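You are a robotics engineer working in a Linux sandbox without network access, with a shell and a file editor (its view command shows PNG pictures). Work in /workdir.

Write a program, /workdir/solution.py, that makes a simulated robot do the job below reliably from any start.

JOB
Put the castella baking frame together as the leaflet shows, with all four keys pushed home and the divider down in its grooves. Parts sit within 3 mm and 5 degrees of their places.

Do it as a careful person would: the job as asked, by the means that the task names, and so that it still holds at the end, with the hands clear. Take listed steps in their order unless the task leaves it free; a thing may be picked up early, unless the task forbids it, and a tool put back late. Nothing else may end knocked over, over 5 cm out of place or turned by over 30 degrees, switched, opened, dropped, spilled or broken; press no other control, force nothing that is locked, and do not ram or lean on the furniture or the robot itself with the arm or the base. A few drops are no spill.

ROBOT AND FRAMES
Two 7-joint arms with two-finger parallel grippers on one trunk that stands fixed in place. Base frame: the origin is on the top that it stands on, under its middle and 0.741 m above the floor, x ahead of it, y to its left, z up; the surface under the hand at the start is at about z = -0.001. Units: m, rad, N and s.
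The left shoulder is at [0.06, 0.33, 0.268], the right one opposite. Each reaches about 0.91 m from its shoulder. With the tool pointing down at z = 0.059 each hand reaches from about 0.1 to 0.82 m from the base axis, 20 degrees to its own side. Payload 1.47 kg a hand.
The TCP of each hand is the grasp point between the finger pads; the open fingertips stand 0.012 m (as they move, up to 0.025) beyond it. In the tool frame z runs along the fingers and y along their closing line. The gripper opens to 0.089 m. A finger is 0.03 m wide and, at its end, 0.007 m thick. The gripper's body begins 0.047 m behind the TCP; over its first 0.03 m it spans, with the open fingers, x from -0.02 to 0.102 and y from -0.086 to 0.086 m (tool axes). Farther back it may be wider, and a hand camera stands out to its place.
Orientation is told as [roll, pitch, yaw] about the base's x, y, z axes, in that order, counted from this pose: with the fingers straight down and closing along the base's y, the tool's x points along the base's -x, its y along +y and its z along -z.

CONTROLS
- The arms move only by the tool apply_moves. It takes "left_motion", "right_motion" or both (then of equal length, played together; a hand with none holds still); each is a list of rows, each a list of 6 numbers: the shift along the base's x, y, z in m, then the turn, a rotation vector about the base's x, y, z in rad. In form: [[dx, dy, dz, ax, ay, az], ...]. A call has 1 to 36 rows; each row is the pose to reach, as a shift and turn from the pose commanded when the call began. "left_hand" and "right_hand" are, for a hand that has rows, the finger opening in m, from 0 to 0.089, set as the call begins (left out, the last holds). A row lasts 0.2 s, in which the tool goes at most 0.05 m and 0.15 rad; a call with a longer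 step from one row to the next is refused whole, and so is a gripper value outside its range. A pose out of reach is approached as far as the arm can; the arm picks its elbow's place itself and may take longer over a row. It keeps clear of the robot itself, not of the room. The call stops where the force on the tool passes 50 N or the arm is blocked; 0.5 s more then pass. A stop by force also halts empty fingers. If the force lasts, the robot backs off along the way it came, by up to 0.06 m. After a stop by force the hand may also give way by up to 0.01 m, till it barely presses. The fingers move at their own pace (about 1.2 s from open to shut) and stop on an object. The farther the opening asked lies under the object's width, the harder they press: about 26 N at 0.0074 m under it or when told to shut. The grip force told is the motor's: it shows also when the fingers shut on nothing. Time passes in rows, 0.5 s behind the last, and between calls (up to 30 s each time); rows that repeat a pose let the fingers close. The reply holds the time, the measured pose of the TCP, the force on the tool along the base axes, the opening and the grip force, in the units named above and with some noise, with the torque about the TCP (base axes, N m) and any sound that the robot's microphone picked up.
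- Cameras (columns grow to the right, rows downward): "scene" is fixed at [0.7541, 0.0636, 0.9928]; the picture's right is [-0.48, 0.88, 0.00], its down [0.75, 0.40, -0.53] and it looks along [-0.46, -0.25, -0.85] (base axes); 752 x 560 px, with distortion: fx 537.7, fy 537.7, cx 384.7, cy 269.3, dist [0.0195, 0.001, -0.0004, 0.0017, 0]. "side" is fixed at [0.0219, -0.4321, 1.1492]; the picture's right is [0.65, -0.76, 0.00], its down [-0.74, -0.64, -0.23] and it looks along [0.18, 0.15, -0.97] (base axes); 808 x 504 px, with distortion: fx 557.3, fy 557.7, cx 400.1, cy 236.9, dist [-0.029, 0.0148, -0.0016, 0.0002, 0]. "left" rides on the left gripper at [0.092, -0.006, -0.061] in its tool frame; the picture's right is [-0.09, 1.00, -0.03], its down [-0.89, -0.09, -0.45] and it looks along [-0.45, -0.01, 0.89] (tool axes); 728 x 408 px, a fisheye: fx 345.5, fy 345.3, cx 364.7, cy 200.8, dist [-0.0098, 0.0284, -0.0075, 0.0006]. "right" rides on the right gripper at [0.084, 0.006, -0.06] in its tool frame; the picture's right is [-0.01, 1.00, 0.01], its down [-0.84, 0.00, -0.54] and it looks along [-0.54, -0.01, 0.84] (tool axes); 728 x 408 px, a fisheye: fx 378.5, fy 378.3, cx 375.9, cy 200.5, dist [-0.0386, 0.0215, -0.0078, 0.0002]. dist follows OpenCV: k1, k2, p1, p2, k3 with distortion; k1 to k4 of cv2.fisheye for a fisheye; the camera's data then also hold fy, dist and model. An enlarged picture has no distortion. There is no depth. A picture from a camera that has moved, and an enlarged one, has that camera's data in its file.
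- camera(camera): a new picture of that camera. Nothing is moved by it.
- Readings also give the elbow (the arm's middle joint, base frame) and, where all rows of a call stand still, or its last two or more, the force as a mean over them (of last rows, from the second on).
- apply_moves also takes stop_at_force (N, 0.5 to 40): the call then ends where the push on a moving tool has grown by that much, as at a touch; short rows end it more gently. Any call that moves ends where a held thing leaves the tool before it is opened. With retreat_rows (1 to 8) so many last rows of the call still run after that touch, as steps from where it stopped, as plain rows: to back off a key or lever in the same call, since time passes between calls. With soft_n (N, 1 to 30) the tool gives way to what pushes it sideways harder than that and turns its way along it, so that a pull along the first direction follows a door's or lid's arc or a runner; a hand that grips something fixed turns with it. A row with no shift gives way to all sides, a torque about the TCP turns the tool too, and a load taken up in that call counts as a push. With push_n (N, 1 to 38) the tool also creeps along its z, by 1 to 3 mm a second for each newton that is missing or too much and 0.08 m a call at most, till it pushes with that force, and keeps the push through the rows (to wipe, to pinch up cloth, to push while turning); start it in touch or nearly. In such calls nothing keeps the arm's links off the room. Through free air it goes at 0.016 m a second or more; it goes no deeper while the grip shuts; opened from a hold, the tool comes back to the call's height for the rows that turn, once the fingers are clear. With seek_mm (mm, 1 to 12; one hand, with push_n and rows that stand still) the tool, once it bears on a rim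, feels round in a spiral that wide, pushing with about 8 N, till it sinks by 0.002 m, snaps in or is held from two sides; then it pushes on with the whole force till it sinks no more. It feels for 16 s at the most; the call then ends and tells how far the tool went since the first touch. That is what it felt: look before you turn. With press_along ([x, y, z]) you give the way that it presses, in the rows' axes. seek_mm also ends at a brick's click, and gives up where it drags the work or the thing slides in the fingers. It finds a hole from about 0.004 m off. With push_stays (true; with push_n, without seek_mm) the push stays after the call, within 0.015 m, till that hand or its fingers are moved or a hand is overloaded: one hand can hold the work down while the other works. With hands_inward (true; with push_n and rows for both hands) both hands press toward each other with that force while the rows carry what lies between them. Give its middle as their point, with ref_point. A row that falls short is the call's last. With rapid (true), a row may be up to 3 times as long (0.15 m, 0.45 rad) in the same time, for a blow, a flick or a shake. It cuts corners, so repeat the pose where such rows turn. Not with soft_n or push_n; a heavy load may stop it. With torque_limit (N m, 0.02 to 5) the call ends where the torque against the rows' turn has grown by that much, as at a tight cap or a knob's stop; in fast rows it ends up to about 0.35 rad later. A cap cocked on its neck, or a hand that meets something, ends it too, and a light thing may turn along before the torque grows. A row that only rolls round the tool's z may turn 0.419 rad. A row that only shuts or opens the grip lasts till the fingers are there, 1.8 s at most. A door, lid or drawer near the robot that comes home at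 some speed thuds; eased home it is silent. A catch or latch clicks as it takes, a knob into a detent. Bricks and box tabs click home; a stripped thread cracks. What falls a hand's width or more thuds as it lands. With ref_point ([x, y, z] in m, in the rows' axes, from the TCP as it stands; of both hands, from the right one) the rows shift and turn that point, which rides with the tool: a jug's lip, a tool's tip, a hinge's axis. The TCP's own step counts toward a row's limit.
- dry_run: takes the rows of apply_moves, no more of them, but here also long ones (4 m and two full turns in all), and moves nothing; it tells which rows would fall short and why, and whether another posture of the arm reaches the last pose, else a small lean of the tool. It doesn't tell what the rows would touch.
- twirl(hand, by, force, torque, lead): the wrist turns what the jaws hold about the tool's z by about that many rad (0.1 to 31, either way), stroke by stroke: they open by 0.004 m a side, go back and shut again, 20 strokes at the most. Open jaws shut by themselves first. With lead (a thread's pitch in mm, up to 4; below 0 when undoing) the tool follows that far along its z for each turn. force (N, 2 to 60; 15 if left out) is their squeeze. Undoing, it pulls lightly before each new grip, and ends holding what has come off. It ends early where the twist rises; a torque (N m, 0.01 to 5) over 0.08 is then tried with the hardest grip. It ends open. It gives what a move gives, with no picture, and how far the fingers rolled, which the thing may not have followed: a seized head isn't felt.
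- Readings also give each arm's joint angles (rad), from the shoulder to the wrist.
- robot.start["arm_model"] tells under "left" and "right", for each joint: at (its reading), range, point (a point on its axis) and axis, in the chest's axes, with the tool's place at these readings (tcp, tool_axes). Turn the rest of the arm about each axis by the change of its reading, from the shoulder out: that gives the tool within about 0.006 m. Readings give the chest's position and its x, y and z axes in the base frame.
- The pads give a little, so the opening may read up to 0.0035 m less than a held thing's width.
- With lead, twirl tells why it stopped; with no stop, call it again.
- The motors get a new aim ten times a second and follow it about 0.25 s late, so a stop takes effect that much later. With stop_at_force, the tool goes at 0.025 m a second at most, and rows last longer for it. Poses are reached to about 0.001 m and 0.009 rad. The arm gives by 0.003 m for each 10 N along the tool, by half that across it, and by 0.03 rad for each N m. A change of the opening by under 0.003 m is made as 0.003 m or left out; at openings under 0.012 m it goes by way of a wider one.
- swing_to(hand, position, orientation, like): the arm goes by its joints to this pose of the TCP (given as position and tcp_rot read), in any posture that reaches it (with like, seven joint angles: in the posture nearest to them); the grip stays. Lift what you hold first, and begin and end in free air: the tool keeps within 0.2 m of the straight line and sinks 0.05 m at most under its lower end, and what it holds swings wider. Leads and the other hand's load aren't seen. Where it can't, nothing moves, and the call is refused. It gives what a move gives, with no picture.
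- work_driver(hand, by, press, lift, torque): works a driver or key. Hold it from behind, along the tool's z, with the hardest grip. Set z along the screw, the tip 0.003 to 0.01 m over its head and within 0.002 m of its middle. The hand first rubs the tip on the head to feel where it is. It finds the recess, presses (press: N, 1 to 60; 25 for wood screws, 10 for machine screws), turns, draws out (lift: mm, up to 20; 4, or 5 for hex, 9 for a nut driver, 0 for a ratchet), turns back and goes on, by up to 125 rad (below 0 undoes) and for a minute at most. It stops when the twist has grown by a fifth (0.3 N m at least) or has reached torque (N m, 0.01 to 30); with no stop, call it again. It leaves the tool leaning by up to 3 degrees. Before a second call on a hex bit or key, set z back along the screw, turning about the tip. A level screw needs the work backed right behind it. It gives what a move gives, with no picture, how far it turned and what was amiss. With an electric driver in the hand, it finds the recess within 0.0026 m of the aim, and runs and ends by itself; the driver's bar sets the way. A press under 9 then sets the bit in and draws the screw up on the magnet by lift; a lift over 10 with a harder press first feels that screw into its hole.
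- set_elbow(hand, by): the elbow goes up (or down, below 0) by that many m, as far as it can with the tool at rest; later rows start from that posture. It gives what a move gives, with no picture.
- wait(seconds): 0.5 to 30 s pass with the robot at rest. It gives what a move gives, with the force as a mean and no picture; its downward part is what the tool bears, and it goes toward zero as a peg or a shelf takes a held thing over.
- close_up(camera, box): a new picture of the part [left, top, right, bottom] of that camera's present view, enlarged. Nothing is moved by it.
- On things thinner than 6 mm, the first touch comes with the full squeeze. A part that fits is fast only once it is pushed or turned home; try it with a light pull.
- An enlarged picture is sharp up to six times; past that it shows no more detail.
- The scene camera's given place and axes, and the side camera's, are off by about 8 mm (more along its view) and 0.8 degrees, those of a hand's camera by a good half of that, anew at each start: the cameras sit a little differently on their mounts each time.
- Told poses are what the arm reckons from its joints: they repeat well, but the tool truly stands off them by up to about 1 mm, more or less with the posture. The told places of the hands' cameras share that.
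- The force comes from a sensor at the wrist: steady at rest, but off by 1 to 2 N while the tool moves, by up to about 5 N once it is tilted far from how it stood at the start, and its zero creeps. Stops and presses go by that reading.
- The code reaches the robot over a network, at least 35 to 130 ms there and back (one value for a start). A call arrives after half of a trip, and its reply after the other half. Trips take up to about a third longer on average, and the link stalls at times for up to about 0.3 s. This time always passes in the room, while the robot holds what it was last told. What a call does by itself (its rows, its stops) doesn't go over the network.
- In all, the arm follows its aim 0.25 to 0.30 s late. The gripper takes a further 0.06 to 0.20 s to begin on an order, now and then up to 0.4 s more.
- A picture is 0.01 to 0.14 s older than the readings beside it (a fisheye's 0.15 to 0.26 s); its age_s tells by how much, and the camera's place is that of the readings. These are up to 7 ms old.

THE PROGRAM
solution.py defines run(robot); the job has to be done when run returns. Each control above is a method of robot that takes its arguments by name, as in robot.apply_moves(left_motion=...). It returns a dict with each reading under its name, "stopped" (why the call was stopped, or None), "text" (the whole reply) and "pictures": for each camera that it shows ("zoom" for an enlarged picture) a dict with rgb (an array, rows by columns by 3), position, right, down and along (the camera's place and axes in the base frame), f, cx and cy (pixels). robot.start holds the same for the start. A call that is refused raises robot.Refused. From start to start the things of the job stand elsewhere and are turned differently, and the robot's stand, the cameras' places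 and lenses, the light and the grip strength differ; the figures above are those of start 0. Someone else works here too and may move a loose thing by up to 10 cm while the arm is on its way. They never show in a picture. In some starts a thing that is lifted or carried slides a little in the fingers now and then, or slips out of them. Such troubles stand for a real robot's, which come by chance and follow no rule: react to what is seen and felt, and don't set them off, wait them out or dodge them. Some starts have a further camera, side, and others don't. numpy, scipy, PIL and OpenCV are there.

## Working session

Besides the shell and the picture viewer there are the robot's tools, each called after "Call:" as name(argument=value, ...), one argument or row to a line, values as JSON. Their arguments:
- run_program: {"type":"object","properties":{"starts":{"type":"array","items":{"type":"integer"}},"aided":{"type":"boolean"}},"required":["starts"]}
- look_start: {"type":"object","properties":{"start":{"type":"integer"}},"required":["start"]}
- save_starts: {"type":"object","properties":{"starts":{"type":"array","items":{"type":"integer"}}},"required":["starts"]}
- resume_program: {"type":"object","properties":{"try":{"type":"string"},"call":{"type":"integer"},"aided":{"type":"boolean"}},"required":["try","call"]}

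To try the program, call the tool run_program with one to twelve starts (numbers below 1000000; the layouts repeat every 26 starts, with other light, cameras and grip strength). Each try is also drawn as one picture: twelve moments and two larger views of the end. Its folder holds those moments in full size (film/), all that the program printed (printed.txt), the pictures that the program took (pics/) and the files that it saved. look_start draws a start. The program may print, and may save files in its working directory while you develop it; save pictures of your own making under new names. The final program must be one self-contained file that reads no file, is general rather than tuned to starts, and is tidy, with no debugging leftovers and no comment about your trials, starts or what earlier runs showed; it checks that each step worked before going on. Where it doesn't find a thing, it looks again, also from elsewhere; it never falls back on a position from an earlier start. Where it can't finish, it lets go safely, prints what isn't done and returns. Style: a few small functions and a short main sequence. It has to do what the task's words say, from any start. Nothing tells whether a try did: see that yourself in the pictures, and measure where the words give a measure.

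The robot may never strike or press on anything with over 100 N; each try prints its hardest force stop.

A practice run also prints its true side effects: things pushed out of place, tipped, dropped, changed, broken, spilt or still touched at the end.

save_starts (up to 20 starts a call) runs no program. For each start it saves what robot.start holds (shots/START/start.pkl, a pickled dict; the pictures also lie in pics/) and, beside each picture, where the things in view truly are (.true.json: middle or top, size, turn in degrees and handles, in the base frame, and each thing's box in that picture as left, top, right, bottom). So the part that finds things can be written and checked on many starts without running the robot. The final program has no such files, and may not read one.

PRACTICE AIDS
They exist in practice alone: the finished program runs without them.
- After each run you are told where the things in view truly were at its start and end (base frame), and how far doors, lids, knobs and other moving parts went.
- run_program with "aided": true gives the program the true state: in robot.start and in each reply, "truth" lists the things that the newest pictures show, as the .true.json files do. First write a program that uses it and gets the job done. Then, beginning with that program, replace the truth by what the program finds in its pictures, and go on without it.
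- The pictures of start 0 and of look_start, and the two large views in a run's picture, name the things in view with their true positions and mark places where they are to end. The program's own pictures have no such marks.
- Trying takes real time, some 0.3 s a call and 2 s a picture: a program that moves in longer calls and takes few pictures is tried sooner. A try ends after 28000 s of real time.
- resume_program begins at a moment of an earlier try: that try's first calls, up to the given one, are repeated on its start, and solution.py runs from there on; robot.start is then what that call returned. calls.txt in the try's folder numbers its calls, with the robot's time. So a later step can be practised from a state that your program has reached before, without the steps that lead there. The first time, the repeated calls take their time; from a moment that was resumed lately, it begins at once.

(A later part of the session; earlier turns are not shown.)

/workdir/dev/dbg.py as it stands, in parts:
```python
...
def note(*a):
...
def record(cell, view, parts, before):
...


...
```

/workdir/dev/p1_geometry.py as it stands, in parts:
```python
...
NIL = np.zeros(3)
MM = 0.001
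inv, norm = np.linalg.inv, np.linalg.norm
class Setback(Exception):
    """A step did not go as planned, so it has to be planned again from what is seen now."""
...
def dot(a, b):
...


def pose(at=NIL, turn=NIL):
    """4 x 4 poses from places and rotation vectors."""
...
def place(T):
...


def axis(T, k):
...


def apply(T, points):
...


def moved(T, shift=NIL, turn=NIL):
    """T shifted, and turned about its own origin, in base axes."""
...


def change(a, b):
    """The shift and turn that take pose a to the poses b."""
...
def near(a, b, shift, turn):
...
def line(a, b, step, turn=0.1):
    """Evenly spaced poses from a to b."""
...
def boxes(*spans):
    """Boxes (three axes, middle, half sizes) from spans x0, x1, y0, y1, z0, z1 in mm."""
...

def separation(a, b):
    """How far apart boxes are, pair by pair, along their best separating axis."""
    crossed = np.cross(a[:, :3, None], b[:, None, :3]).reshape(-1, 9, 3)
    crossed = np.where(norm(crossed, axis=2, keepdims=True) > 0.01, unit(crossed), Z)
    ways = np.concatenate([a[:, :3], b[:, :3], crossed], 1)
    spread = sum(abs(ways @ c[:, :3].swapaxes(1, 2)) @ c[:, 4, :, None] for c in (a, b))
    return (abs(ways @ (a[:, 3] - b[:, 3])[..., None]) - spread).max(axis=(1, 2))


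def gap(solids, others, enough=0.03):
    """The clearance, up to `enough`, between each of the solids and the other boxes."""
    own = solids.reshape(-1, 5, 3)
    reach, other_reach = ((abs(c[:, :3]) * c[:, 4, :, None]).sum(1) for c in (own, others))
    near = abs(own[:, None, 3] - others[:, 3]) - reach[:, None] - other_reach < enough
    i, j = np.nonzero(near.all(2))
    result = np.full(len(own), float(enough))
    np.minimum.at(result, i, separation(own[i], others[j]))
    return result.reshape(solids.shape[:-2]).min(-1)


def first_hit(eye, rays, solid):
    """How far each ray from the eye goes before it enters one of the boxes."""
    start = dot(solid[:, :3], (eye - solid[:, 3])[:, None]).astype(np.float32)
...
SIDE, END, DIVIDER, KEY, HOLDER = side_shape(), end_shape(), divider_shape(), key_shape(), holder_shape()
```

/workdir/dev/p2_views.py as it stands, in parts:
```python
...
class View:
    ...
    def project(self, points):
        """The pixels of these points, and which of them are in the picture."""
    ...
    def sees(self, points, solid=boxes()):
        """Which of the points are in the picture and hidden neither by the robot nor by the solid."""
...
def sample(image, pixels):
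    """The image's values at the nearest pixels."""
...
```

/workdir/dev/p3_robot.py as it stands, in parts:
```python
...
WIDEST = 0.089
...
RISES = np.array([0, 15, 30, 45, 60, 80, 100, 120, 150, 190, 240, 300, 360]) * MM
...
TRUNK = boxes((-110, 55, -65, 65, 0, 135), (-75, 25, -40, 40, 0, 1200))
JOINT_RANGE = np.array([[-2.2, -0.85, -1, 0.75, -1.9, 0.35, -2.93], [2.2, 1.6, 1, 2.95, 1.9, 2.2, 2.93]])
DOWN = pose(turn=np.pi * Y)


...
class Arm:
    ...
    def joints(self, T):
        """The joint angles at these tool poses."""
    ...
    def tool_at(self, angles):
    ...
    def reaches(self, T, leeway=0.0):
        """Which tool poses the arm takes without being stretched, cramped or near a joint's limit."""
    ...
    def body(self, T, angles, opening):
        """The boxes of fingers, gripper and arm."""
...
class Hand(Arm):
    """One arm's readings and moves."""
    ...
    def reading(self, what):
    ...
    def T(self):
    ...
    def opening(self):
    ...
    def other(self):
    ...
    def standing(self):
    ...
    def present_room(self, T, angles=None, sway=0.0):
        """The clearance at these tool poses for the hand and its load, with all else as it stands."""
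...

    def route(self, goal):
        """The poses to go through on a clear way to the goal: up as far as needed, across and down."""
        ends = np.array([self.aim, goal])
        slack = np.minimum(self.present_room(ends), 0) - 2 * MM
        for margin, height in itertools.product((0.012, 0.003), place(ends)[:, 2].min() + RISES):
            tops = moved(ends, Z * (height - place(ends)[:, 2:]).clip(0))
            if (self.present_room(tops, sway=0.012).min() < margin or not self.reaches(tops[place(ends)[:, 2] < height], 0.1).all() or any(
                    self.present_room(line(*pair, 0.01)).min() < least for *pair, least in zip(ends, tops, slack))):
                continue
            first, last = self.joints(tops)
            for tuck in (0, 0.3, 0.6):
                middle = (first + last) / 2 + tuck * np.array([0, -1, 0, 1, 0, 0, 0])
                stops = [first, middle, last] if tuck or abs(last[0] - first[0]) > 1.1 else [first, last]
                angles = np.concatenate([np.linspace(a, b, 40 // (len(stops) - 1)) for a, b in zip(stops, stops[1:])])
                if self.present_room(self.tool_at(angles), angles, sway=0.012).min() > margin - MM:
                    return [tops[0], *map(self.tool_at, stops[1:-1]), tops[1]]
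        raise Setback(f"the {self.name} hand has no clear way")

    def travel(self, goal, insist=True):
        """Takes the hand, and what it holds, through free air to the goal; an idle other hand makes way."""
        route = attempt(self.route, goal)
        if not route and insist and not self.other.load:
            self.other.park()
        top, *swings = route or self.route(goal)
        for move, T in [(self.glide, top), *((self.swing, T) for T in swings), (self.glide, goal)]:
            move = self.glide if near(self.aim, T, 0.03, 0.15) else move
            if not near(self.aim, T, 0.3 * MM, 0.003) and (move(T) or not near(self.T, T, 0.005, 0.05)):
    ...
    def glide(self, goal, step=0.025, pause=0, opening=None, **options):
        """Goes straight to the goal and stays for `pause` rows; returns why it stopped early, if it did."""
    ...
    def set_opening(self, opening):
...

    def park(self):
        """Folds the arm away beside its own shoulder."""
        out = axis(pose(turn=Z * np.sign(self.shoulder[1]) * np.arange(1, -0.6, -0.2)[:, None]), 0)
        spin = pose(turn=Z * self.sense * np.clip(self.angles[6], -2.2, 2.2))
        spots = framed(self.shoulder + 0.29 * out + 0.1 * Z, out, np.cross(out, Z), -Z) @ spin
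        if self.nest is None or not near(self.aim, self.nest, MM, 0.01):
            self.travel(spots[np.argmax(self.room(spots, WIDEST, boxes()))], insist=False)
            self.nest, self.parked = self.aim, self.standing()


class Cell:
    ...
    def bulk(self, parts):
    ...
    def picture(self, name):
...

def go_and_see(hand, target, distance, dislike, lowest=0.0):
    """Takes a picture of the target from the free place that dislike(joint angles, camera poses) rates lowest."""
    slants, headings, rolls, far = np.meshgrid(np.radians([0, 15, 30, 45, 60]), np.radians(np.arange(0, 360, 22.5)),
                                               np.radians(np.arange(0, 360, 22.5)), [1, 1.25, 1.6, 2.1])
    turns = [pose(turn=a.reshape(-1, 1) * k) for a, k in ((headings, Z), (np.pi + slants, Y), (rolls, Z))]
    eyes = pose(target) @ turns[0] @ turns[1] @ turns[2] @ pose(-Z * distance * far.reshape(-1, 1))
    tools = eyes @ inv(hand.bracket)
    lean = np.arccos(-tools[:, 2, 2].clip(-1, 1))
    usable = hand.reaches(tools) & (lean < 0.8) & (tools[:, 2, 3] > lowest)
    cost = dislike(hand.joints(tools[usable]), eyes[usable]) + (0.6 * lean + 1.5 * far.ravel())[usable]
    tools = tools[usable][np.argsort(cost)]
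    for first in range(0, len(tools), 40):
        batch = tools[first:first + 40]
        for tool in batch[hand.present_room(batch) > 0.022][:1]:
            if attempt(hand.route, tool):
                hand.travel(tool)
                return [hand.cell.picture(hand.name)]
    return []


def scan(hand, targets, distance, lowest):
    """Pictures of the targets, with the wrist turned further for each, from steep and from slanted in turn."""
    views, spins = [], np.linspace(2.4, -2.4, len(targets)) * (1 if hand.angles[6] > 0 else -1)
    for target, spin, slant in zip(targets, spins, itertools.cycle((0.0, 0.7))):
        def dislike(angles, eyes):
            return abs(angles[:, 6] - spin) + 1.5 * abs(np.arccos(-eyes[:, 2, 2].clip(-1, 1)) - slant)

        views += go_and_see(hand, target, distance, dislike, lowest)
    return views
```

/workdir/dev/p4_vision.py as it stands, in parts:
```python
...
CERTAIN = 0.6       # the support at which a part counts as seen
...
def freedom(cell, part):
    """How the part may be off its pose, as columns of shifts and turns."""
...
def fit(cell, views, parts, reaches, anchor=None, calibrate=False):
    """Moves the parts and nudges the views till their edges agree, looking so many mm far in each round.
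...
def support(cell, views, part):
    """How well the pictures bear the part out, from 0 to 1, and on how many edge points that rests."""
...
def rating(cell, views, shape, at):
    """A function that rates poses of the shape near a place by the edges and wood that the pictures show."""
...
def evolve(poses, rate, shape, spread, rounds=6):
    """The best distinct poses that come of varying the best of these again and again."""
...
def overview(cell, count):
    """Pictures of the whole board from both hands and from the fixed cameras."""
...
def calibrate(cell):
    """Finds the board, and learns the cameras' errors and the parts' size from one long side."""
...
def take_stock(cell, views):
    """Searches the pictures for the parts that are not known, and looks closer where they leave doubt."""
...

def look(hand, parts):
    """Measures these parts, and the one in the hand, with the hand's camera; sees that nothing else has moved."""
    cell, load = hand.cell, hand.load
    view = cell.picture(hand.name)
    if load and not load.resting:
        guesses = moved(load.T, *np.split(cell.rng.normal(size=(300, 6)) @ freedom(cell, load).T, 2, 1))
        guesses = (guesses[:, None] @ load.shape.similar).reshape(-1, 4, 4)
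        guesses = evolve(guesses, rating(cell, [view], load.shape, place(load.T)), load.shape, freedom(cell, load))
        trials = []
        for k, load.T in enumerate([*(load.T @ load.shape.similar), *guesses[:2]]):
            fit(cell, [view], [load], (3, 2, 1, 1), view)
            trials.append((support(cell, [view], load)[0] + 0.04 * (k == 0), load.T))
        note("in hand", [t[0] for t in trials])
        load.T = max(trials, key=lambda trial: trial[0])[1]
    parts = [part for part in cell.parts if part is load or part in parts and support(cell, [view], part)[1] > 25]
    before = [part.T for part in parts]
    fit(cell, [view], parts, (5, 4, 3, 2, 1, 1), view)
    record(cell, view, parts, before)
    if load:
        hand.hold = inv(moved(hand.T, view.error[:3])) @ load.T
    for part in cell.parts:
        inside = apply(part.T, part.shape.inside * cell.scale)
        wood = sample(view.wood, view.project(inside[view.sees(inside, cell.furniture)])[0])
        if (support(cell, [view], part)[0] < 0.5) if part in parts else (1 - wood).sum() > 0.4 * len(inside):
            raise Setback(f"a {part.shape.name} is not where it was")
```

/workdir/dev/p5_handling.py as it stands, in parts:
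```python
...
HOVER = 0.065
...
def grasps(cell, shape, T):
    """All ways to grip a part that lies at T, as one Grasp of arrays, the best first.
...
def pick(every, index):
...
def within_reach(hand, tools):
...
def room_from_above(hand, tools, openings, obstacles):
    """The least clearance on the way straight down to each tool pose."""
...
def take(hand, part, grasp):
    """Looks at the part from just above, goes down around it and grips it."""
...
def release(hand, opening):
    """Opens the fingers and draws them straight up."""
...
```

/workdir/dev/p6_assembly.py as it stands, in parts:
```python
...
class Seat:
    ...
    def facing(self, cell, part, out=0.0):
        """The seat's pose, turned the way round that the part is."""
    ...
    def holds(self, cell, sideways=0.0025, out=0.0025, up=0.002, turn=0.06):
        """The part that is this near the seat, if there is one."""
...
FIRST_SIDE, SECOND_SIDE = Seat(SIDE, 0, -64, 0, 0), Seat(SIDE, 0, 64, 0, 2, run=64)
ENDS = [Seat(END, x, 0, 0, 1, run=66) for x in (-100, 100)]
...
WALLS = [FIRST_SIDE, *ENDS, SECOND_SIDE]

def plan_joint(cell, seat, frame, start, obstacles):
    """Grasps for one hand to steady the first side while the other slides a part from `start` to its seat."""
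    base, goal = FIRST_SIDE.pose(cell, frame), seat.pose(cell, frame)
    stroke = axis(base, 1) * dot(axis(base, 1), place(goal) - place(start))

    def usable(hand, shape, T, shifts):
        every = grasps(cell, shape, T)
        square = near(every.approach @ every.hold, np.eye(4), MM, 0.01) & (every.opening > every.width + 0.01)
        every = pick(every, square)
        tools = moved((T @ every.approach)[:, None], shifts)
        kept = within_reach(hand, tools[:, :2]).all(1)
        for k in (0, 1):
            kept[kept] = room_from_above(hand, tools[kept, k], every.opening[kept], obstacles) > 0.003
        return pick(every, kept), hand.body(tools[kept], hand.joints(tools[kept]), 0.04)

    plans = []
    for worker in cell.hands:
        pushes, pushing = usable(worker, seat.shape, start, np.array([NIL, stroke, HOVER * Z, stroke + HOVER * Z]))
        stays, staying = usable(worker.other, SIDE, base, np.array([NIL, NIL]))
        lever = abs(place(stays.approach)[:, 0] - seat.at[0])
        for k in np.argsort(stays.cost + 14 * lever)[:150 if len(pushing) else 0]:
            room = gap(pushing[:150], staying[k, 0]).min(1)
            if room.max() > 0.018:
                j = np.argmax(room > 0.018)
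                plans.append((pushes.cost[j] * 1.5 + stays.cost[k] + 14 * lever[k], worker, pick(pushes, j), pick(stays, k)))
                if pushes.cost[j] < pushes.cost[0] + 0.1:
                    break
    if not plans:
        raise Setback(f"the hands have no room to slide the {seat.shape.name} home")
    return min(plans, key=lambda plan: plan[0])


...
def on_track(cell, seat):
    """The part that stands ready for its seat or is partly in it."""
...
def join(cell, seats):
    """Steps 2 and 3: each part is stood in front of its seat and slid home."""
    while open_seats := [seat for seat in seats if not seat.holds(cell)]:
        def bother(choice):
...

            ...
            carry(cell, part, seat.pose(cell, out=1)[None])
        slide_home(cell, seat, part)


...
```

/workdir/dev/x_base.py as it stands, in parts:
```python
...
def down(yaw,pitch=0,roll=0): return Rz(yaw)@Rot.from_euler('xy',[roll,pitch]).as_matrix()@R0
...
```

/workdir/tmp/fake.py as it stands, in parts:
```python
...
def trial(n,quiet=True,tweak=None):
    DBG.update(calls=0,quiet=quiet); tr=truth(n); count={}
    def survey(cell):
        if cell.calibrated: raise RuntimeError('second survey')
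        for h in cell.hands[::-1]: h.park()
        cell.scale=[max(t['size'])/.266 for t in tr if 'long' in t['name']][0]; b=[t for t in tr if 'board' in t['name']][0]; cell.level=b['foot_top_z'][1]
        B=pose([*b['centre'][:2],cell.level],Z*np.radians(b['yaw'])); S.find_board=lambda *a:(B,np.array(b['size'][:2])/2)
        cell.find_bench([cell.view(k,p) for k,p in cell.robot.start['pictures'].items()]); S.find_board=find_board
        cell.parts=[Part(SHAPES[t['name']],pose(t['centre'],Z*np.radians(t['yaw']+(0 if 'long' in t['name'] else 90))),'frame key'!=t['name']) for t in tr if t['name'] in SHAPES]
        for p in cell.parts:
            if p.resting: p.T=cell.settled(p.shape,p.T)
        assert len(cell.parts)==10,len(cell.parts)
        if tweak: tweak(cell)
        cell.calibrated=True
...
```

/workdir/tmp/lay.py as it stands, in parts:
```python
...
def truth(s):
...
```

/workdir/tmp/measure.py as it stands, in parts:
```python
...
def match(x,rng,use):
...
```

View /workdir/runs/014_start0/film.png

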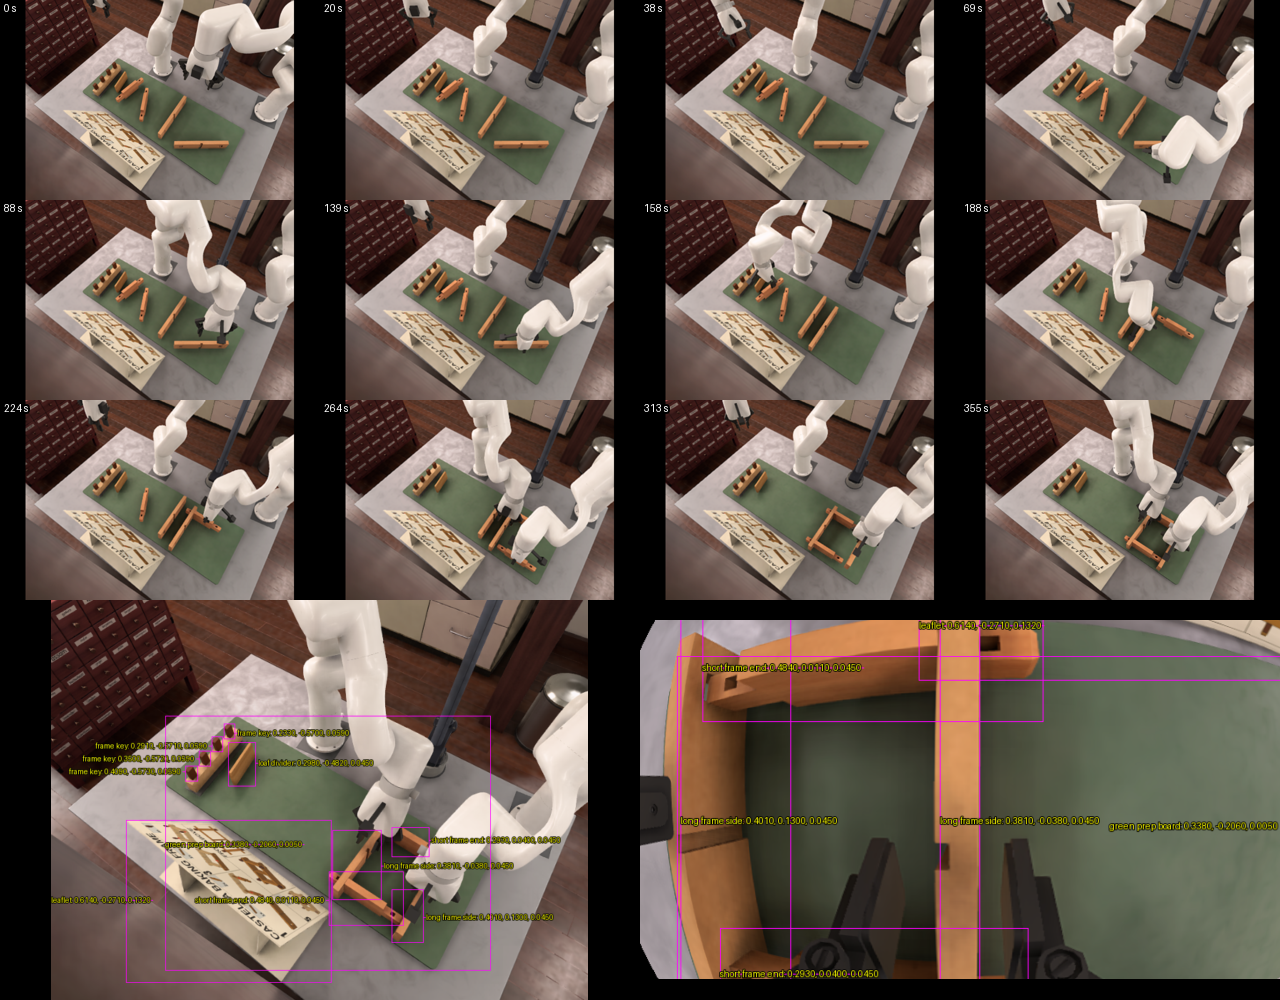

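```bash
cd /workdir && cat > tmp/ed.py <<'EOF'
import re
def sub(f,a,b,n=1):
    s=open(f).read(); assert s.count(a)>=1,(f,a); assert n==0 or s.count(a)==n,(f,a,s.count(a)); open(f,'w').write(s.replace(a,b))
def fn(f,name,text):
    """replace a top-level def/class, or a method given as Class.method"""
    L=open(f).read().split('\n'); i=0; ind=''
    for part in name.split('.'):
        if i: ind='    '
        i=next(k for k in range(i,len(L)) if re.match(rf'{ind}(def|class) {part}\b',L[k]))
    j=i+1
    while j<len(L) and (not L[j].strip() or L[j].startswith(ind+' ')): j+=1
    while not L[j-1].strip(): j-=1
    if not text:
        while j<len(L) and not L[j].strip(): j+=1
    open(f,'w').write('\n'.join(L[:i]+(text.strip('\n').split('\n') if text else [])+L[j:]).rstrip('\n')+'\n')
P1,P2,P3,P4,P5,P6=['dev/'+n for n in('p1_geometry.py','p2_views.py','p3_robot.py','p4_vision.py','p5_handling.py','p6_assembly.py')]
EOF
cat > /tmp/e1.py <<'EOF'
import sys; sys.path[:0]=['tmp']
from ed import *
fn(P1,'separation','''
def separation(a, b):
    """How far apart boxes are, pair by pair, along their best separating axis."""
    a, b = (np.ascontiguousarray(np.moveaxis(c, 0, -1), np.float32) for c in (a, b))
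    crossed = np.cross(a[:3, None], b[None, :3], axis=2).reshape((9,) + a.shape[1:])
    ways = np.ascontiguousarray(np.concatenate([a[:3], b[:3], crossed + 1e-4]))
    spokes = np.concatenate([a[:3] * a[4, :, None], b[:3] * b[4, :, None], a[3:4] - b[3:4]])
    spans = abs(np.einsum("win,kin->kwn", ways, spokes))
    return ((spans[6] - spans[:6].sum(0)) / norm(ways, axis=1)).max(0)
''')
fn(P1,'gap','''
def gap(solids, others, enough=0.03):
    """The clearance, up to `enough`, between each of the solids and the other boxes."""
    own = solids.reshape(-1, 5, 3)
    reach, other_reach = (np.einsum("nki,nk->in", abs(c[:, :3]), c[:, 4]) for c in (own, others))
    i, j = np.nonzero(np.all([abs(own[:, 3, k, None] - others[:, 3, k]) < reach[k, :, None] + (other_reach[k] + enough)
                              for k in range(3)], 0))
    result = np.full(len(own), float(enough))
    for first in range(0, len(i), 2000):
        batch = slice(first, first + 2000)
        np.minimum.at(result, i[batch], separation(own[i[batch]], others[j[batch]]).astype(float))
    return result.reshape(solids.shape[:-2]).min(-1)
''')
sub(P3,'''def go_and_see(hand, target, distance, dislike, lowest=0.0):
    """Takes a picture of the target from the free place''','''def aim_camera(hand, target, distance, dislike, lowest=0.0):
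    """Points the camera at the target from the free place''')
sub(P3,'''                return [hand.cell.picture(hand.name)]
    return []''','''                return True
    return False''')
sub(P3,'''        views += go_and_see(hand, target, distance, dislike, lowest)''','''        if aim_camera(hand, target, distance, dislike, lowest):
            views.append(hand.cell.picture(hand.name))''')
fn(P4,'refresh','''
def relocate(cell, views, part, anchor=None):
    """Fits the part anew, searching around where it was; returns its support."""
    turns = part.shape.similar[:2 if part.shape is KEY else 1]
    spread = freedom(cell, part)
    guesses = moved(part.T, *np.split(cell.rng.normal(size=(400, 6)) @ spread.T, 2, 1))
    guesses = evolve((guesses[:, None] @ turns).reshape(-1, 4, 4), rating(cell, views, part.shape, place(part.T)),
                     part.shape, spread)
    trials, errors = [], [view.error for view in views]
    for part.T in [*(part.T @ turns), *guesses[:2]]:
        fit(cell, views, [part], (4, 3, 2, 1, 1), anchor)
        score, count = support(cell, views, part)
        trials.append((score * count / (count + 5) + 0.05 * (not trials), score, part.T))
        for view, error in zip(views, errors):
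            view.error = error
    note("    relocate", part.shape.name, [t[1] for t in trials])
    _, score, part.T = max(trials, key=lambda trial: trial[0])
    return score
''')
fn(P4,'survey','''
def survey(cell):
    """Finds out where every part is."""
    if not cell.calibrated:
        return calibrate(cell)
    views = overview(cell, 4)
    for part in list(cell.parts):
        if relocate(cell, views, part) < CERTAIN + 0.08:
            cell.parts.remove(part)
    take_stock(cell, views)
''')
fn(P4,'look','''
def look(hand, parts):
    """Measures these parts, and the one in the hand, with the hand's camera; sees that nothing else has moved."""
    cell, load = hand.cell, hand.load
    view = cell.picture(hand.name)
    parts = [part for part in cell.parts if part is load or part in parts and support(cell, [view], part)[1] > 40]
    before = [part.T for part in parts]  # debug
    for part in parts:
        relocate(cell, [view], part, view)
    fit(cell, [view], parts, (2, 1, 1), view)
    record(cell, view, parts, before)
    if load:
        hand.hold = inv(moved(hand.T, view.error[:3])) @ load.T
    for part in cell.parts:
        inside = apply(part.T, part.shape.inside * cell.scale)
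        wood = sample(view.wood, view.project(inside[view.sees(inside, cell.furniture)])[0])
        if (support(cell, [view], part)[0] < 0.5) if part in parts else (1 - wood).sum() > 0.4 * len(inside):
            raise Setback(f"a {part.shape.name} is not where it was")


def study(hand, parts):
    """Measures how the parts stand to each other, in one picture from above."""
    def dislike(angles, eyes):
        return 0.1 * norm(angles - hand.angles, axis=1) + np.arccos(-eyes[:, 2, 2].clip(-1, 1))

    if not aim_camera(hand, np.mean([place(part.T) for part in parts], 0), 0.27, dislike):
        raise Setback(f"the {hand.name} hand finds no place to look from")
    look(hand, parts)
''')
fn(P6,'plan_joint','''
def plan_joint(cell, seat, frame, start, obstacles):
    """Grasps for one hand to steady the first side while the other slides a part from `start` to its seat."""
    base, goal = FIRST_SIDE.pose(cell, frame), seat.pose(cell, frame)
    stroke = axis(base, 1) * dot(axis(base, 1), place(goal) - place(start))

    def usable(hand, shape, T, shifts):
        every = grasps(cell, shape, T)
        square = near(every.approach @ every.hold, np.eye(4), MM, 0.01) & (every.opening > every.width + 0.012)
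        every = pick(every, square)
        tools = moved((T @ every.approach)[:, None], shifts)
        kept = within_reach(hand, tools[:, :2]).all(1)
        for k in range(len(shifts[:2])):
            kept[kept] = room_from_above(hand, tools[kept, k], every.opening[kept], obstacles) > 0.003
        return pick(every, kept), hand.body(tools[kept], hand.joints(tools[kept]), 0.04)

    best = np.inf,
    for worker in cell.hands:
        pushes, pushing = usable(worker, seat.shape, start, np.array([stroke, NIL, stroke + HOVER * Z, HOVER * Z]))
        stays, staying = usable(worker.other, SIDE, base, np.array([NIL]))
        awkward = stays.cost + 20 * abs(place(stays.approach)[:, 0] - seat.at[0])
        for k in np.argsort(awkward):
            better = np.flatnonzero(1.5 * pushes.cost + awkward[k] < best[0])
            for stage in range(4):
                better = better[gap(pushing[better, stage], staying[k, 0], 0.018) >= 0.018] if len(better) else better
            for j in better[:1]:
                best = 1.5 * pushes.cost[j] + awkward[k], worker, pick(pushes, j), pick(stays, k)
    if np.isinf(best[0]):
        raise Setback(f"the hands have no room to slide the {seat.shape.name} home")
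    return best
''')
fn(P6,'slide_home','''
def way_home(cell, seat, part):
    """The poses that the part slides through. The second side goes on askew, so as to catch one tenon after the other."""
    goal, (along, outward) = seat.facing(cell, part), cell.base.T[:3, :2].T
    out = dot(outward, place(part.T) - place(goal))
    way = [moved(goal, outward * out)]
    if seat is SECOND_SIDE and out > 0.036 * cell.scale:
        ends = [on_track(cell, end).T for end in ENDS]
        tips = [place(T) + axis(T, 0) * np.sign(dot(axis(T, 0), outward)) * 0.1125 * cell.scale for T in ends]
        asides, outs = (tips - place(goal)) @ along - np.array([-0.1, 0.1]) * cell.scale, (tips - place(goal)) @ outward
        note("tips", asides / MM, outs / MM)
        way = []
        for aside, depths in zip(asides.repeat(2), np.array([(-6, -15), (8, -6), (8, -6), (12, 10)]) * MM):
            first, second = outs - depths
            way.append(moved(goal, along * aside + outward * (first + second) / 2, Z * (second - first) / 0.2 / cell.scale))
    return way + [moved(goal, outward * min(out, 0.015)), moved(goal, -0.0015 * outward)]


def slide_home(cell, seat, part):
    """One hand steadies the first side while the other slides the part along the board into its seat."""
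    cost, hand, push, stay = plan_joint(cell, seat, None, part.T, cell.bulk(p for p in cell.parts if p is not part))
    note("joint", hand.name, cost, place(push.approach), axis(push.approach, 2), place(stay.approach), axis(stay.approach, 2))
    take(hand.other, cell.base, stay)
    study(hand, built(cell))
    way = np.array(way_home(cell, seat, part)) @ inv(part.T)
    take(hand, part, push)
    for tool in way @ hand.aim:
        stopped = hand.glide(tool, 0.003, stop_at_force=7)
        note("slid", bool(stopped), change(tool, hand.T) / MM, hand.reading("ft_force"), hand.other.reading("ft_force"))
        if stopped:
            break
    hand.other.load = None
    hand.other.set_opening(stay.opening)
    release(hand, push.opening)
    release(hand.other, stay.opening)
    study(hand, built(cell))
    if not seat.holds(cell):
        raise Setback(f"the {part.shape.name} did not go home")
''')
fn(P6,'loose','''
def built(cell):
    """The walls that are in the frame or on their way into it."""
    return [part for seat in WALLS if (part := on_track(cell, seat))]


def loose(cell):
    """The parts that are neither in the frame nor in the holder."""
    return [part for part in cell.parts if part not in built(cell) and part.shape is not HOLDER
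            and not (part.shape is KEY and part.T[2, 2] > 0.9)]
''')
EOF
python /tmp/e1.py && export OMP_NUM_THREADS=1 && (python tmp/fake.py 0 2 4 6 8 10 12 14 16 18 20 22 24 > tmp/f1.txt & python tmp/fake.py 1 3 5 7 9 11 13 15 17 19 21 23 25 > tmp/f2.txt; wait); cat tmp/f1.txt tmp/f2.txt | cut -c1-220
```

```text
0 ok calls 253 {'carry': 4, 'look': 49} cpu 5
2 SETBACK the right hand has no clear way | join > carry_ > carry > lift > park > travel > route calls 52 {'carry': 3, 'look': 8} cpu 4
4 SETBACK the right hand has no clear way | join > carry_ > carry > lift > park > travel > route calls 52 {'carry': 3, 'look': 8} cpu 4
6 SETBACK the left hand has no clear way | survey > park > travel > route calls 2 {} cpu 1
8 ok calls 232 {'carry': 4, 'look': 49} cpu 7
10 ok calls 238 {'carry': 4, 'look': 49} cpu 9
12 SETBACK the right hand has no clear way | join > carry_ > carry > lift > park > travel > route calls 54 {'carry': 3, 'look': 8} cpu 5
14 ok calls 243 {'carry': 4, 'look': 49} cpu 9
16 ok calls 234 {'carry': 4, 'look': 49} cpu 8
18 ok calls 238 {'carry': 4, 'look': 49} cpu 7
20 ok calls 223 {'carry': 3, 'look': 47} cpu 6
22 ok calls 240 {'carry': 4, 'look': 49} cpu 6
24 SETBACK neither hand can take the long side to its place | join > carry_ > carry > lift > plan_carry calls 88 {'carry': 4, 'look': 14} cpu 8
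1 ok calls 234 {'carry': 4, 'look': 49} cpu 7
3 ok calls 235 {'carry': 4, 'look': 49} cpu 6
5 ok calls 242 {'carry': 4, 'look': 49} cpu 7
7 Traceback (most recent call last):
  File "/workdir/tmp/fake.py", line 53, in trial
    try: S._run(Fake(n)); res='ok'
         ~~~~~~^^^^^^^^^
  File "/tmp/sol_3074.py", line 1520, in run
    survey(cell)
    ~~~~~~^^^^^^
  File "/workdir/tmp/fake.py", line 46, in survey
    assert len(cell.parts)==10,len(cell.parts)
           ^^^^^^^^^^^^^^^^^^^
AssertionError: 9
 calls 3 {} cpu 1
9 SETBACK the right hand has no clear way | join > slide_home > take > travel > route calls 69 {'carry': 3, 'look': 10} cpu 6
11 ok calls 232 {'carry': 4, 'look': 49} cpu 8
13 ok calls 242 {'carry': 4, 'look': 49} cpu 6
15 SETBACK the right hand has no clear way | join > carry_ > carry > lift > park > travel > route calls 81 {'carry': 3, 'look': 12} cpu 6
17 ok calls 249 {'carry': 4, 'look': 49} cpu 7
19 ok calls 227 {'carry': 3, 'look': 47} cpu 6
21 ok calls 241 {'carry': 4, 'look': 49} cpu 8
23 ok calls 240 {'carry': 4, 'look': 49} cpu 6
25 ok calls 244 {'carry': 4, 'look': 49} cpu 7
```

```bash
cd /workdir && cat > tmp/why.py <<'EOF'
from fake import *
import fake
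orig=Hand.route
def route(h,goal):
    try: return orig(h,goal)
    except Setback:
        c=h.cell
        for nm,T in (('from',h.aim),('to',goal)):
            print(h.name,nm,place(T),axis(T,2),h.joints(T),'room',h.present_room(T[None]),'reach',h.reaches(T), 'board xy',place(inv(c.board)@T))
        print('shoulder in board',apply(inv(c.board),h.shoulder[None]))
        for height in (.15,.25,.37):
            ends=np.array([h.aim,goal]); tops=moved(ends,Z*(height-place(ends)[:,2:]).clip(0)); A=np.linspace(*h.joints(tops),12); B=h.body(h.tool_at(A),A,h.opening)
            for nm,O in dict(leaf=c.furniture[:1],pillar=c.furniture[1:2],wall=c.furniture[2:],trunk=TRUNK,other=h.other.standing(),parts=c.bulk(c.parts)).items():
                g=gap(B,O) if len(O) else np.ones(1)
                if g.min()<.004: print('  ',height,nm,(g/MM).round(), gap(B[g.argmin()][:,None],O).argmin())
        raise
Hand.route=route
for a in sys.argv[1:]: trial(int(a))
EOF
OMP_NUM_THREADS=1 python tmp/why.py 2 6 9 15 12 2>&1 | cut -c1-200
```

```text
right from [ 0.35 -0.01  0.11] [-0.06  0.29 -0.96] [ 0.75 -0.01 -0.    2.48  0.49  0.57  1.72] room [0.01] reach True board xy [0.16 0.01 0.11]
right to [ 0.22 -0.57  0.37] [ 0.  0. -1.] [-1.   -0.62 -0.    2.19  0.    1.57  1.72] room [0.03] reach True board xy [0.41 0.53 0.37]
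shoulder in board [[0.51 0.26 0.27]]
   0.15 leaf [ 30.  30.  30.   5.  -6. -28.  -2.  30.  30.  30.  30.  30.] 0
   0.15 wall [ 30.  30.  30.  30.  30.  30.  25.  -7. -16.  -7.  30.  30.] 9
   0.25 wall [30. 30. 30. 30. 30. 30. 30.  1. -8.  2. 30. 30.] 6
   0.37 wall [30. 30. 30. 30. 30. 30. 30.  6. -7.  7. 30. 30.] 6
right from [ 0.35 -0.01  0.11] [-0.06  0.29 -0.96] [ 0.75 -0.01 -0.    2.48  0.49  0.57  1.72] room [0.01] reach True board xy [0.16 0.01 0.11]
right to [ 0.22 -0.57  0.37] [ 0.  0. -1.] [-1.   -0.62 -0.    2.19  0.    1.57  1.72] room [0.03] reach True board xy [0.41 0.53 0.37]
shoulder in board [[0.51 0.26 0.27]]
   0.15 leaf [ 30.  30.  30.   5.  -6. -28.  -2.  30.  30.  30.  30.  30.] 0
   0.15 wall [ 30.  30.  30.  30.  30.  30.  25.  -7. -16.  -7.  30.  30.] 9
   0.25 wall [30. 30. 30. 30. 30. 30. 30.  1. -8.  2. 30. 30.] 6
   0.37 wall [30. 30. 30. 30. 30. 30. 30.  6. -7.  7. 30. 30.] 6
2 SETBACK the right hand has no clear way | join > carry_ > carry > lift > park > travel > route > route calls 52 {'carry': 3, 'look': 8} cpu 4
left from [0.39 0.42 0.38] [-0. -0. -1.] [-0.28 -0.43 -0.    2.02  0.    1.55  2.86] room [-0.] reach True board xy [0.   0.26 0.37]
left to [0.34 0.39 0.37] [ 0.  0. -1.] [-0.2  -0.62 -0.    2.19 -0.    1.57  2.2 ] room [-0.] reach True board xy [-0.05  0.24  0.36]
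shoulder in board [[-0.34  0.26  0.26]]
   0.15 leaf [10.  9.  8.  6.  5.  4.  3.  2.  1.  1. -0. -1.] 14
   0.15 pillar [-1. -1. -1. -2. -2. -2. -2. -2. -2. -3. -3. -3.] 13
   0.25 leaf [10.  9.  8.  6.  5.  4.  3.  2.  1.  1. -0. -1.] 14
   0.25 pillar [-1. -1. -1. -2. -2. -2. -2. -2. -2. -3. -3. -3.] 13
   0.37 leaf [10.  9.  8.  7.  5.  4.  3.  2.  2.  1. -0. -1.] 14
   0.37 pillar [-1. -1. -1. -2. -2. -2. -2. -2. -2. -3. -3. -3.] 13
left from [0.39 0.42 0.38] [-0. -0. -1.] [-0.28 -0.43 -0.    2.02  0.    1.55  2.86] room [-0.] reach True board xy [0.   0.26 0.37]
left to [0.34 0.39 0.37] [ 0.  0. -1.] [-0.2  -0.62 -0.    2.19 -0.    1.57  2.2 ] room [-0.] reach True board xy [-0.05  0.24  0.36]
shoulder in board [[-0.34  0.26  0.26]]
   0.15 leaf [10.  9.  8.  6.  5.  4.  3.  2.  1.  1. -0. -1.] 14
   0.15 pillar [-1. -1. -1. -2. -2. -2. -2. -2. -2. -3. -3. -3.] 13
   0.25 leaf [10.  9.  8.  6.  5.  4.  3.  2.  1.  1. -0. -1.] 14
   0.25 pillar [-1. -1. -1. -2. -2. -2. -2. -2. -2. -3. -3. -3.] 13
   0.37 leaf [10.  9.  8.  7.  5.  4.  3.  2.  2.  1. -0. -1.] 14
   0.37 pillar [-1. -1. -1. -2. -2. -2. -2. -2. -2. -3. -3. -3.] 13
6 SETBACK the left hand has no clear way | survey > park > travel > route > route calls 2 {} cpu 1
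right from [ 0.22 -0.57  0.37] [ 0.  0. -1.] [-1.   -0.62 -0.    2.19  0.    1.57 -0.38] room [0.03] reach True board xy [0.44 0.56 0.36]
right to [0.5  0.04 0.14] [-0.07  0.29 -0.96] [0.61 0.37 0.   1.87 0.38 0.83 1.68] room [0.03] reach True board xy [0.02 0.04 0.12]
shoulder in board [[0.53 0.28 0.26]]
   0.15 leaf [ 30.  30.  30.  30.  30.  30.  17. -33.  -6. -10.  30.  30.] 0
   0.15 wall [ 30.  30.  14. -47. -79. -63. -18.  30.  30.  30.  30.  30.] 10
   0.25 wall [ 30.  30.  18. -38. -82. -61. -13.  30.  30.  30.  30.  30.] 10
   0.37 wall [ 30.  30.  21. -33. -83. -60. -17.  28.  30.  30.  30.  30.] 10
right from [ 0.22 -0.57  0.37] [ 0.  0. -1.] [-1.   -0.62 -0.    2.19  0.    1.57 -0.38] room [0.03] reach True board xy [0.44 0.56 0.36]
right to [0.5  0.04 0.14] [-0.07  0.29 -0.96] [0.61 0.37 0.   1.87 0.38 0.83 1.68] room [0.03] reach True board xy [0.02 0.04 0.12]
shoulder in board [[0.53 0.28 0.26]]
   0.15 leaf [ 30.  30.  30.  30.  30.  30.  17. -33.  -6. -10.  30.  30.] 0
   0.15 wall [ 30.  30.  14. -47. -79. -63. -18.  30.  30.  30.  30.  30.] 10
   0.25 wall [ 30.  30.  18. -38. -82. -61. -13.  30.  30.  30.  30.  30.] 10
   0.37 wall [ 30.  30.  21. -33. -83. -60. -17.  28.  30.  30.  30.  30.] 10
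9 SETBACK the right hand has no clear way | join > slide_home > take > travel > route > route calls 69 {'carry': 3, 'look': 10} cpu 6
right from [ 0.54 -0.02  0.2 ] [-0.56  0.4  -0.73] [ 0.32  0.74  0.    1.17  0.59  1.72 -2.09] room [0.02] reach True board xy [0.03 0.07 0.19]
right to [ 0.22 -0.57  0.37] [ 0.  0. -1.] [-1.   -0.62 -0.    2.19  0.    1.57 -2.09] room [0.03] reach True board xy [0.44 0.56 0.37]
shoulder in board [[0.55 0.29 0.27]]
   0.15 wall [  30.   30.   30.    7.  -42.  -80. -109. -105.  -45.   15.   30.   30.] 12
   0.25 wall [  30.   30.   30.    5.  -44.  -81. -107. -102.  -43.   16.   30.   30.] 12
   0.37 wall [  30.   30.   30.  -11.  -60.  -97. -114. -107.  -52.   11.   30.   30.] 12
right from [ 0.54 -0.02  0.2 ] [-0.56  0.4  -0.73] [ 0.32  0.74  0.    1.17  0.59  1.72 -2.09] room [0.02] reach True board xy [0.03 0.07 0.19]
right to [ 0.22 -0.57  0.37] [ 0.  0. -1.] [-1.   -0.62 -0.    2.19  0.    1.57 -2.09] room [0.03] reach True board xy [0.44 0.56 0.37]
shoulder in board [[0.55 0.29 0.27]]
   0.15 wall [  30.   30.   30.    7.  -42.  -80. -109. -105.  -45.   15.   30.   30.] 12
   0.25 wall [  30.   30.   30.    5.  -44.  -81. -107. -102.  -43.   16.   30.   30.] 12
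   0.37 wall [  30.   30.   30.  -11.  -60.  -97. -114. -107.  -52.   11.   30.   30.] 12
15 SETBACK the right hand has no clear way | join > carry_ > carry > lift > park > travel > route > route calls 81 {'carry': 3, 'look': 12} cpu 5
right from [0.36 0.02 0.12] [-0.04  0.29 -0.96] [0.8  0.02 0.   2.41 0.45 0.57 1.86] room [0.02] reach True board xy [ 0.16 -0.02  0.11]
right to [ 0.22 -0.57  0.37] [ 0.  0. -1.] [-1.   -0.62 -0.    2.19  0.    1.57  1.86] room [0.03] reach True board xy [0.38 0.54 0.36]
shoulder in board [[0.5  0.28 0.26]]
   0.15 leaf [ 30.  30.  30.  18. -17. -23. -11.  30.  30.  30.  30.  30.] 0
   0.15 wall [ 30.  30.  30.  30.  30.  30.  25.  -5. -42. -36.   3.  30.] 12
   0.25 wall [ 30.  30.  30.  30.  30.  30.  29.   1. -31. -28.   8.  30.] 12
   0.37 wall [ 30.  30.  30.  30.  30.  30.  28.   7. -24. -22.  10.  30.] 12
right from [0.36 0.02 0.12] [-0.04  0.29 -0.96] [0.8  0.02 0.   2.41 0.45 0.57 1.86] room [0.02] reach True board xy [ 0.16 -0.02  0.11]
right to [ 0.22 -0.57  0.37] [ 0.  0. -1.] [-1.   -0.62 -0.    2.19  0.    1.57  1.86] room [0.03] reach True board xy [0.38 0.54 0.36]
shoulder in board [[0.5  0.28 0.26]]
   0.15 leaf [ 30.  30.  30.  18. -17. -23. -11.  30.  30.  30.  30.  30.] 0
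   0.15 wall [ 30.  30.  30.  30.  30.  30.  25.  -5. -42. -36.   3.  30.] 12
   0.25 wall [ 30.  30.  30.  30.  30.  30.  29.   1. -31. -28.   8.  30.] 12
   0.37 wall [ 30.  30.  30.  30.  30.  30.  28.   7. -24. -22.  10.  30.] 12
12 SETBACK the right hand has no clear way | join > carry_ > carry > lift > park > travel > route > route calls 54 {'carry': 3, 'look': 8} cpu 5
```

```bash
cd /workdir && cat > /tmp/e2.py <<'EOF'
import sys; sys.path[:0]=['tmp']
from ed import *
sub(P3,'DOWN = pose(turn=np.pi * Y)\n','TUCKED = np.array([0, -0.62, 0, 2.19, 0, 1.57, 0])\nDOWN = pose(turn=np.pi * Y)\n')
fn(P3,'Hand.route','''
    def route(self, goal):
        """The poses to go through on a clear way to the goal: up as far as needed, across and down."""
        ends = np.array([self.aim, goal])
        slack = np.minimum(self.present_room(ends), 0) - 2 * MM

        @functools.cache
        def raised(height):
            rises = (height - place(ends)[:, 2]).clip(0)
            tops = moved(ends, Z * rises[:, None])
            angles = np.where([[rises[0] > 0], [True]], self.joints(tops), self.angles)
            clear = self.reaches(tops[rises > 0], 0.1).all() and all(
                self.present_room(line(*pair, 0.01)).min() > least for *pair, least in zip(ends, tops, slack))
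            return tops, angles, self.present_room(tops, angles, sway=0.012).min() if clear else -1

        detours = (0, 0.5), (0.3, 0.5), (0.6, 0.5), (1, 0.5), (1, 0.15), (1, 0.85)
        for margin, (tuck, share), height in itertools.product((0.012, 0.003), detours, place(ends)[:, 2].min() + RISES):
            tops, (first, last), room = raised(height)
            middle = first + share * (last - first)
            middle[1:6] += tuck * (TUCKED - middle)[1:6]
            stops = [first, middle, last] if tuck or abs(last[0] - first[0]) > 1.1 else [first, last]
            angles = np.concatenate([np.linspace(a, b, 48 // (len(stops) - 1)) for a, b in zip(stops, stops[1:])])
            if room > margin and self.present_room(self.tool_at(angles), angles, sway=0.012).min() > margin - MM:
                return [tops[0], *map(self.tool_at, stops[1:-1]), tops[1]]
        raise Setback(f"the {self.name} hand has no clear way")
''')
fn(P3,'Hand.park','''
    def park(self):
        """Folds the arm and turns it as far out of the way as there is room."""
        sweep, spins = np.arange(0.8, -1.1, -0.2), np.r_[np.clip(self.angles[6], -2.2, 2.2), -2, -1, 0, 1, 2]
        spots = self.tool_at(TUCKED + sweep[:, None, None] * np.eye(7)[0] + spins[:, None] * np.eye(7)[6])
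        room = np.minimum.accumulate(self.room(spots, WIDEST, boxes()).min(1))
        if self.nest is None or not near(self.aim, self.nest, MM, 0.01):
            self.travel(spots[room >= min(room[0], 0.014)][-1, 0], insist=False)
            self.nest, self.parked = self.aim, self.standing()
''')
sub('tmp/fake.py',"tr=truth(n)","tr=truth(n) if n!=7 else pickle.load(open('runs/013_start7/log.pkl','rb'))[2]")
EOF
python /tmp/e2.py; cat > tmp/all.sh <<'EOF'
export OMP_NUM_THREADS=1; P=${1:-tmp/fake.py}
python $P 0 2 4 6 8 10 12 14 16 18 20 22 24 > tmp/f1.txt 2>&1 & python $P 1 3 5 7 9 11 13 15 17 19 21 23 25 > tmp/f2.txt 2>&1; wait
cat tmp/f1.txt tmp/f2.txt | grep -v ' ok ' | cut -c1-220; echo ok: $(cat tmp/f1.txt tmp/f2.txt | grep -c ' ok ')
EOF
bash tmp/all.sh
```

```text
6 SETBACK the left hand has no clear way | survey > park > travel > route calls 2 {} cpu 1
12 SETBACK the left hand has no clear way | join > carry_ > carry > set_down > travel > route calls 89 {'carry': 4, 'look': 15} cpu 6
24 SETBACK neither hand can take the long side to its place | join > carry_ > carry > lift > plan_carry calls 89 {'carry': 4, 'look': 14} cpu 8
9 SETBACK the right hand finds no place to look from | join > slide_home > study calls 104 {'carry': 4, 'look': 17} cpu 8
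15 SETBACK the fingers did not close on the long side | join > carry_ > carry > lift > take calls 82 {'carry': 3, 'look': 13} cpu 5
ok: 21
```

```bash
cd /workdir && OMP_NUM_THREADS=1 python tmp/why.py 6 12 2>&1 | cut -c1-200 | awk '!s[$0]++'; OMP_NUM_THREADS=1 python tmp/fake.py -v 24 9 | grep -v 'grip\|slid' | cut -c1-200
```

```text
left from [0.39 0.42 0.38] [-0. -0. -1.] [-0.28 -0.43 -0.    2.02  0.    1.55  2.86] room [-0.] reach True board xy [0.   0.26 0.37]
left to [0.3  0.49 0.37] [ 0.  0. -1.] [-0.6  -0.62 -0.    2.19 -0.    1.57  2.2 ] room [-0.07] reach True board xy [-0.06  0.35  0.36]
shoulder in board [[-0.34  0.26  0.26]]
   0.15 pillar [ -1.  -7. -13. -19. -25. -31. -37. -44. -50. -57. -63. -70.] 13
   0.25 pillar [ -1.  -7. -13. -19. -25. -31. -37. -44. -50. -57. -63. -70.] 13
   0.37 pillar [ -1.  -7. -13. -19. -25. -31. -37. -44. -50. -57. -63. -70.] 13
6 SETBACK the left hand has no clear way | survey > park > travel > route > route calls 2 {} cpu 1
left from [ 0.77 -0.    0.07] [ 0.14 -0.5  -0.85] [ 0.33  1.18  0.    0.79  0.57  0.91 -1.26] room [-0.] reach True board xy [-0.25  0.05  0.06]
left to [ 0.54 -0.01  0.1 ] [-0.07  0.52 -0.85] [ 0.75  0.95  0.    1.01 -0.33  1.63  2.52] room [0.02] reach True board xy [-0.02  0.03  0.09]
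shoulder in board [[ 0.41 -0.37  0.26]]
12 SETBACK the left hand has no clear way | join > carry_ > carry > set_down > travel > route > route calls 89 {'carry': 4, 'look': 15} cpu 6
#4 site 1.01 19.3 [ 0.41 -0.01  0.05] [-0.26 -0.97  0.  ]
#4 site 1.2 19.3 [ 0.42 -0.06  0.05] [-0.26 -0.97  0.  ]
#4 site 1.37 19.5 [ 0.47 -0.02  0.05] [-0.26 -0.97  0.  ]
#4 site 1.69 19 [ 0.47 -0.07  0.05] [-0.26 -0.97  0.  ]
#4 lift long side left 1.68 0.0365 [0.   0.   0.03] [ 0.  0. -1.]
#16 lift short end left 1.68 0.0365 [0.   0.   0.03] [ 0.  0. -1.]
#28 joint right 7.09 [0.04 0.   0.03] [ 0.  0. -1.] [0.   0.   0.03] [ 0.  0. -1.]
#50 lift short end right 2.13 0.0365 [-0.01  0.    0.03] [ 0.3   0.   -0.96]
#64 joint right 7.1 [0.02 0.   0.03] [ 0.  0. -1.] [0.02 0.   0.03] [ 0.3   0.   -0.96]
24 SETBACK neither hand can take the long side to its place | join > carry_ > carry > lift > plan_carry calls 89 {'carry': 4, 'look': 14} cpu 8
#3 site 1.17 19.4 [0.44 0.03 0.05] [-0.97 -0.24  0.  ]
#3 site 1.35 19.3 [0.41 0.08 0.05] [ 0.24 -0.97  0.  ]
#3 site 1.49 19.8 [0.45 0.07 0.05] [-0.97 -0.24  0.  ]
#3 site 1.55 19.8 [0.48 0.04 0.05] [0.97 0.24 0.  ]
#3 lift long side left 1.63 0.0356 [0.   0.   0.03] [ 0.  0. -1.]
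#15 lift short end left 1.63 0.0356 [0.   0.   0.03] [ 0.  0. -1.]
#27 joint right 6.94 [0.02 0.   0.03] [ 0.  0. -1.] [-0.02  0.    0.03] [-0.3   0.   -0.96]
#48 lift short end left 1.63 0.0356 [0.   0.   0.03] [ 0.  0. -1.]
#61 joint left 7.08 [0.02 0.   0.03] [ 0.  0. -1.] [-0.01  0.    0.03] [ 0.3   0.   -0.96]
#83 lift long side right 4.6 0.0236 [-0.1   0.    0.02] [ 0.52  0.   -0.85]
#97 joint right 5.48 [0.07 0.   0.03] [ 0.  0. -1.] [0.   0.   0.03] [ 0.  0. -1.]
```

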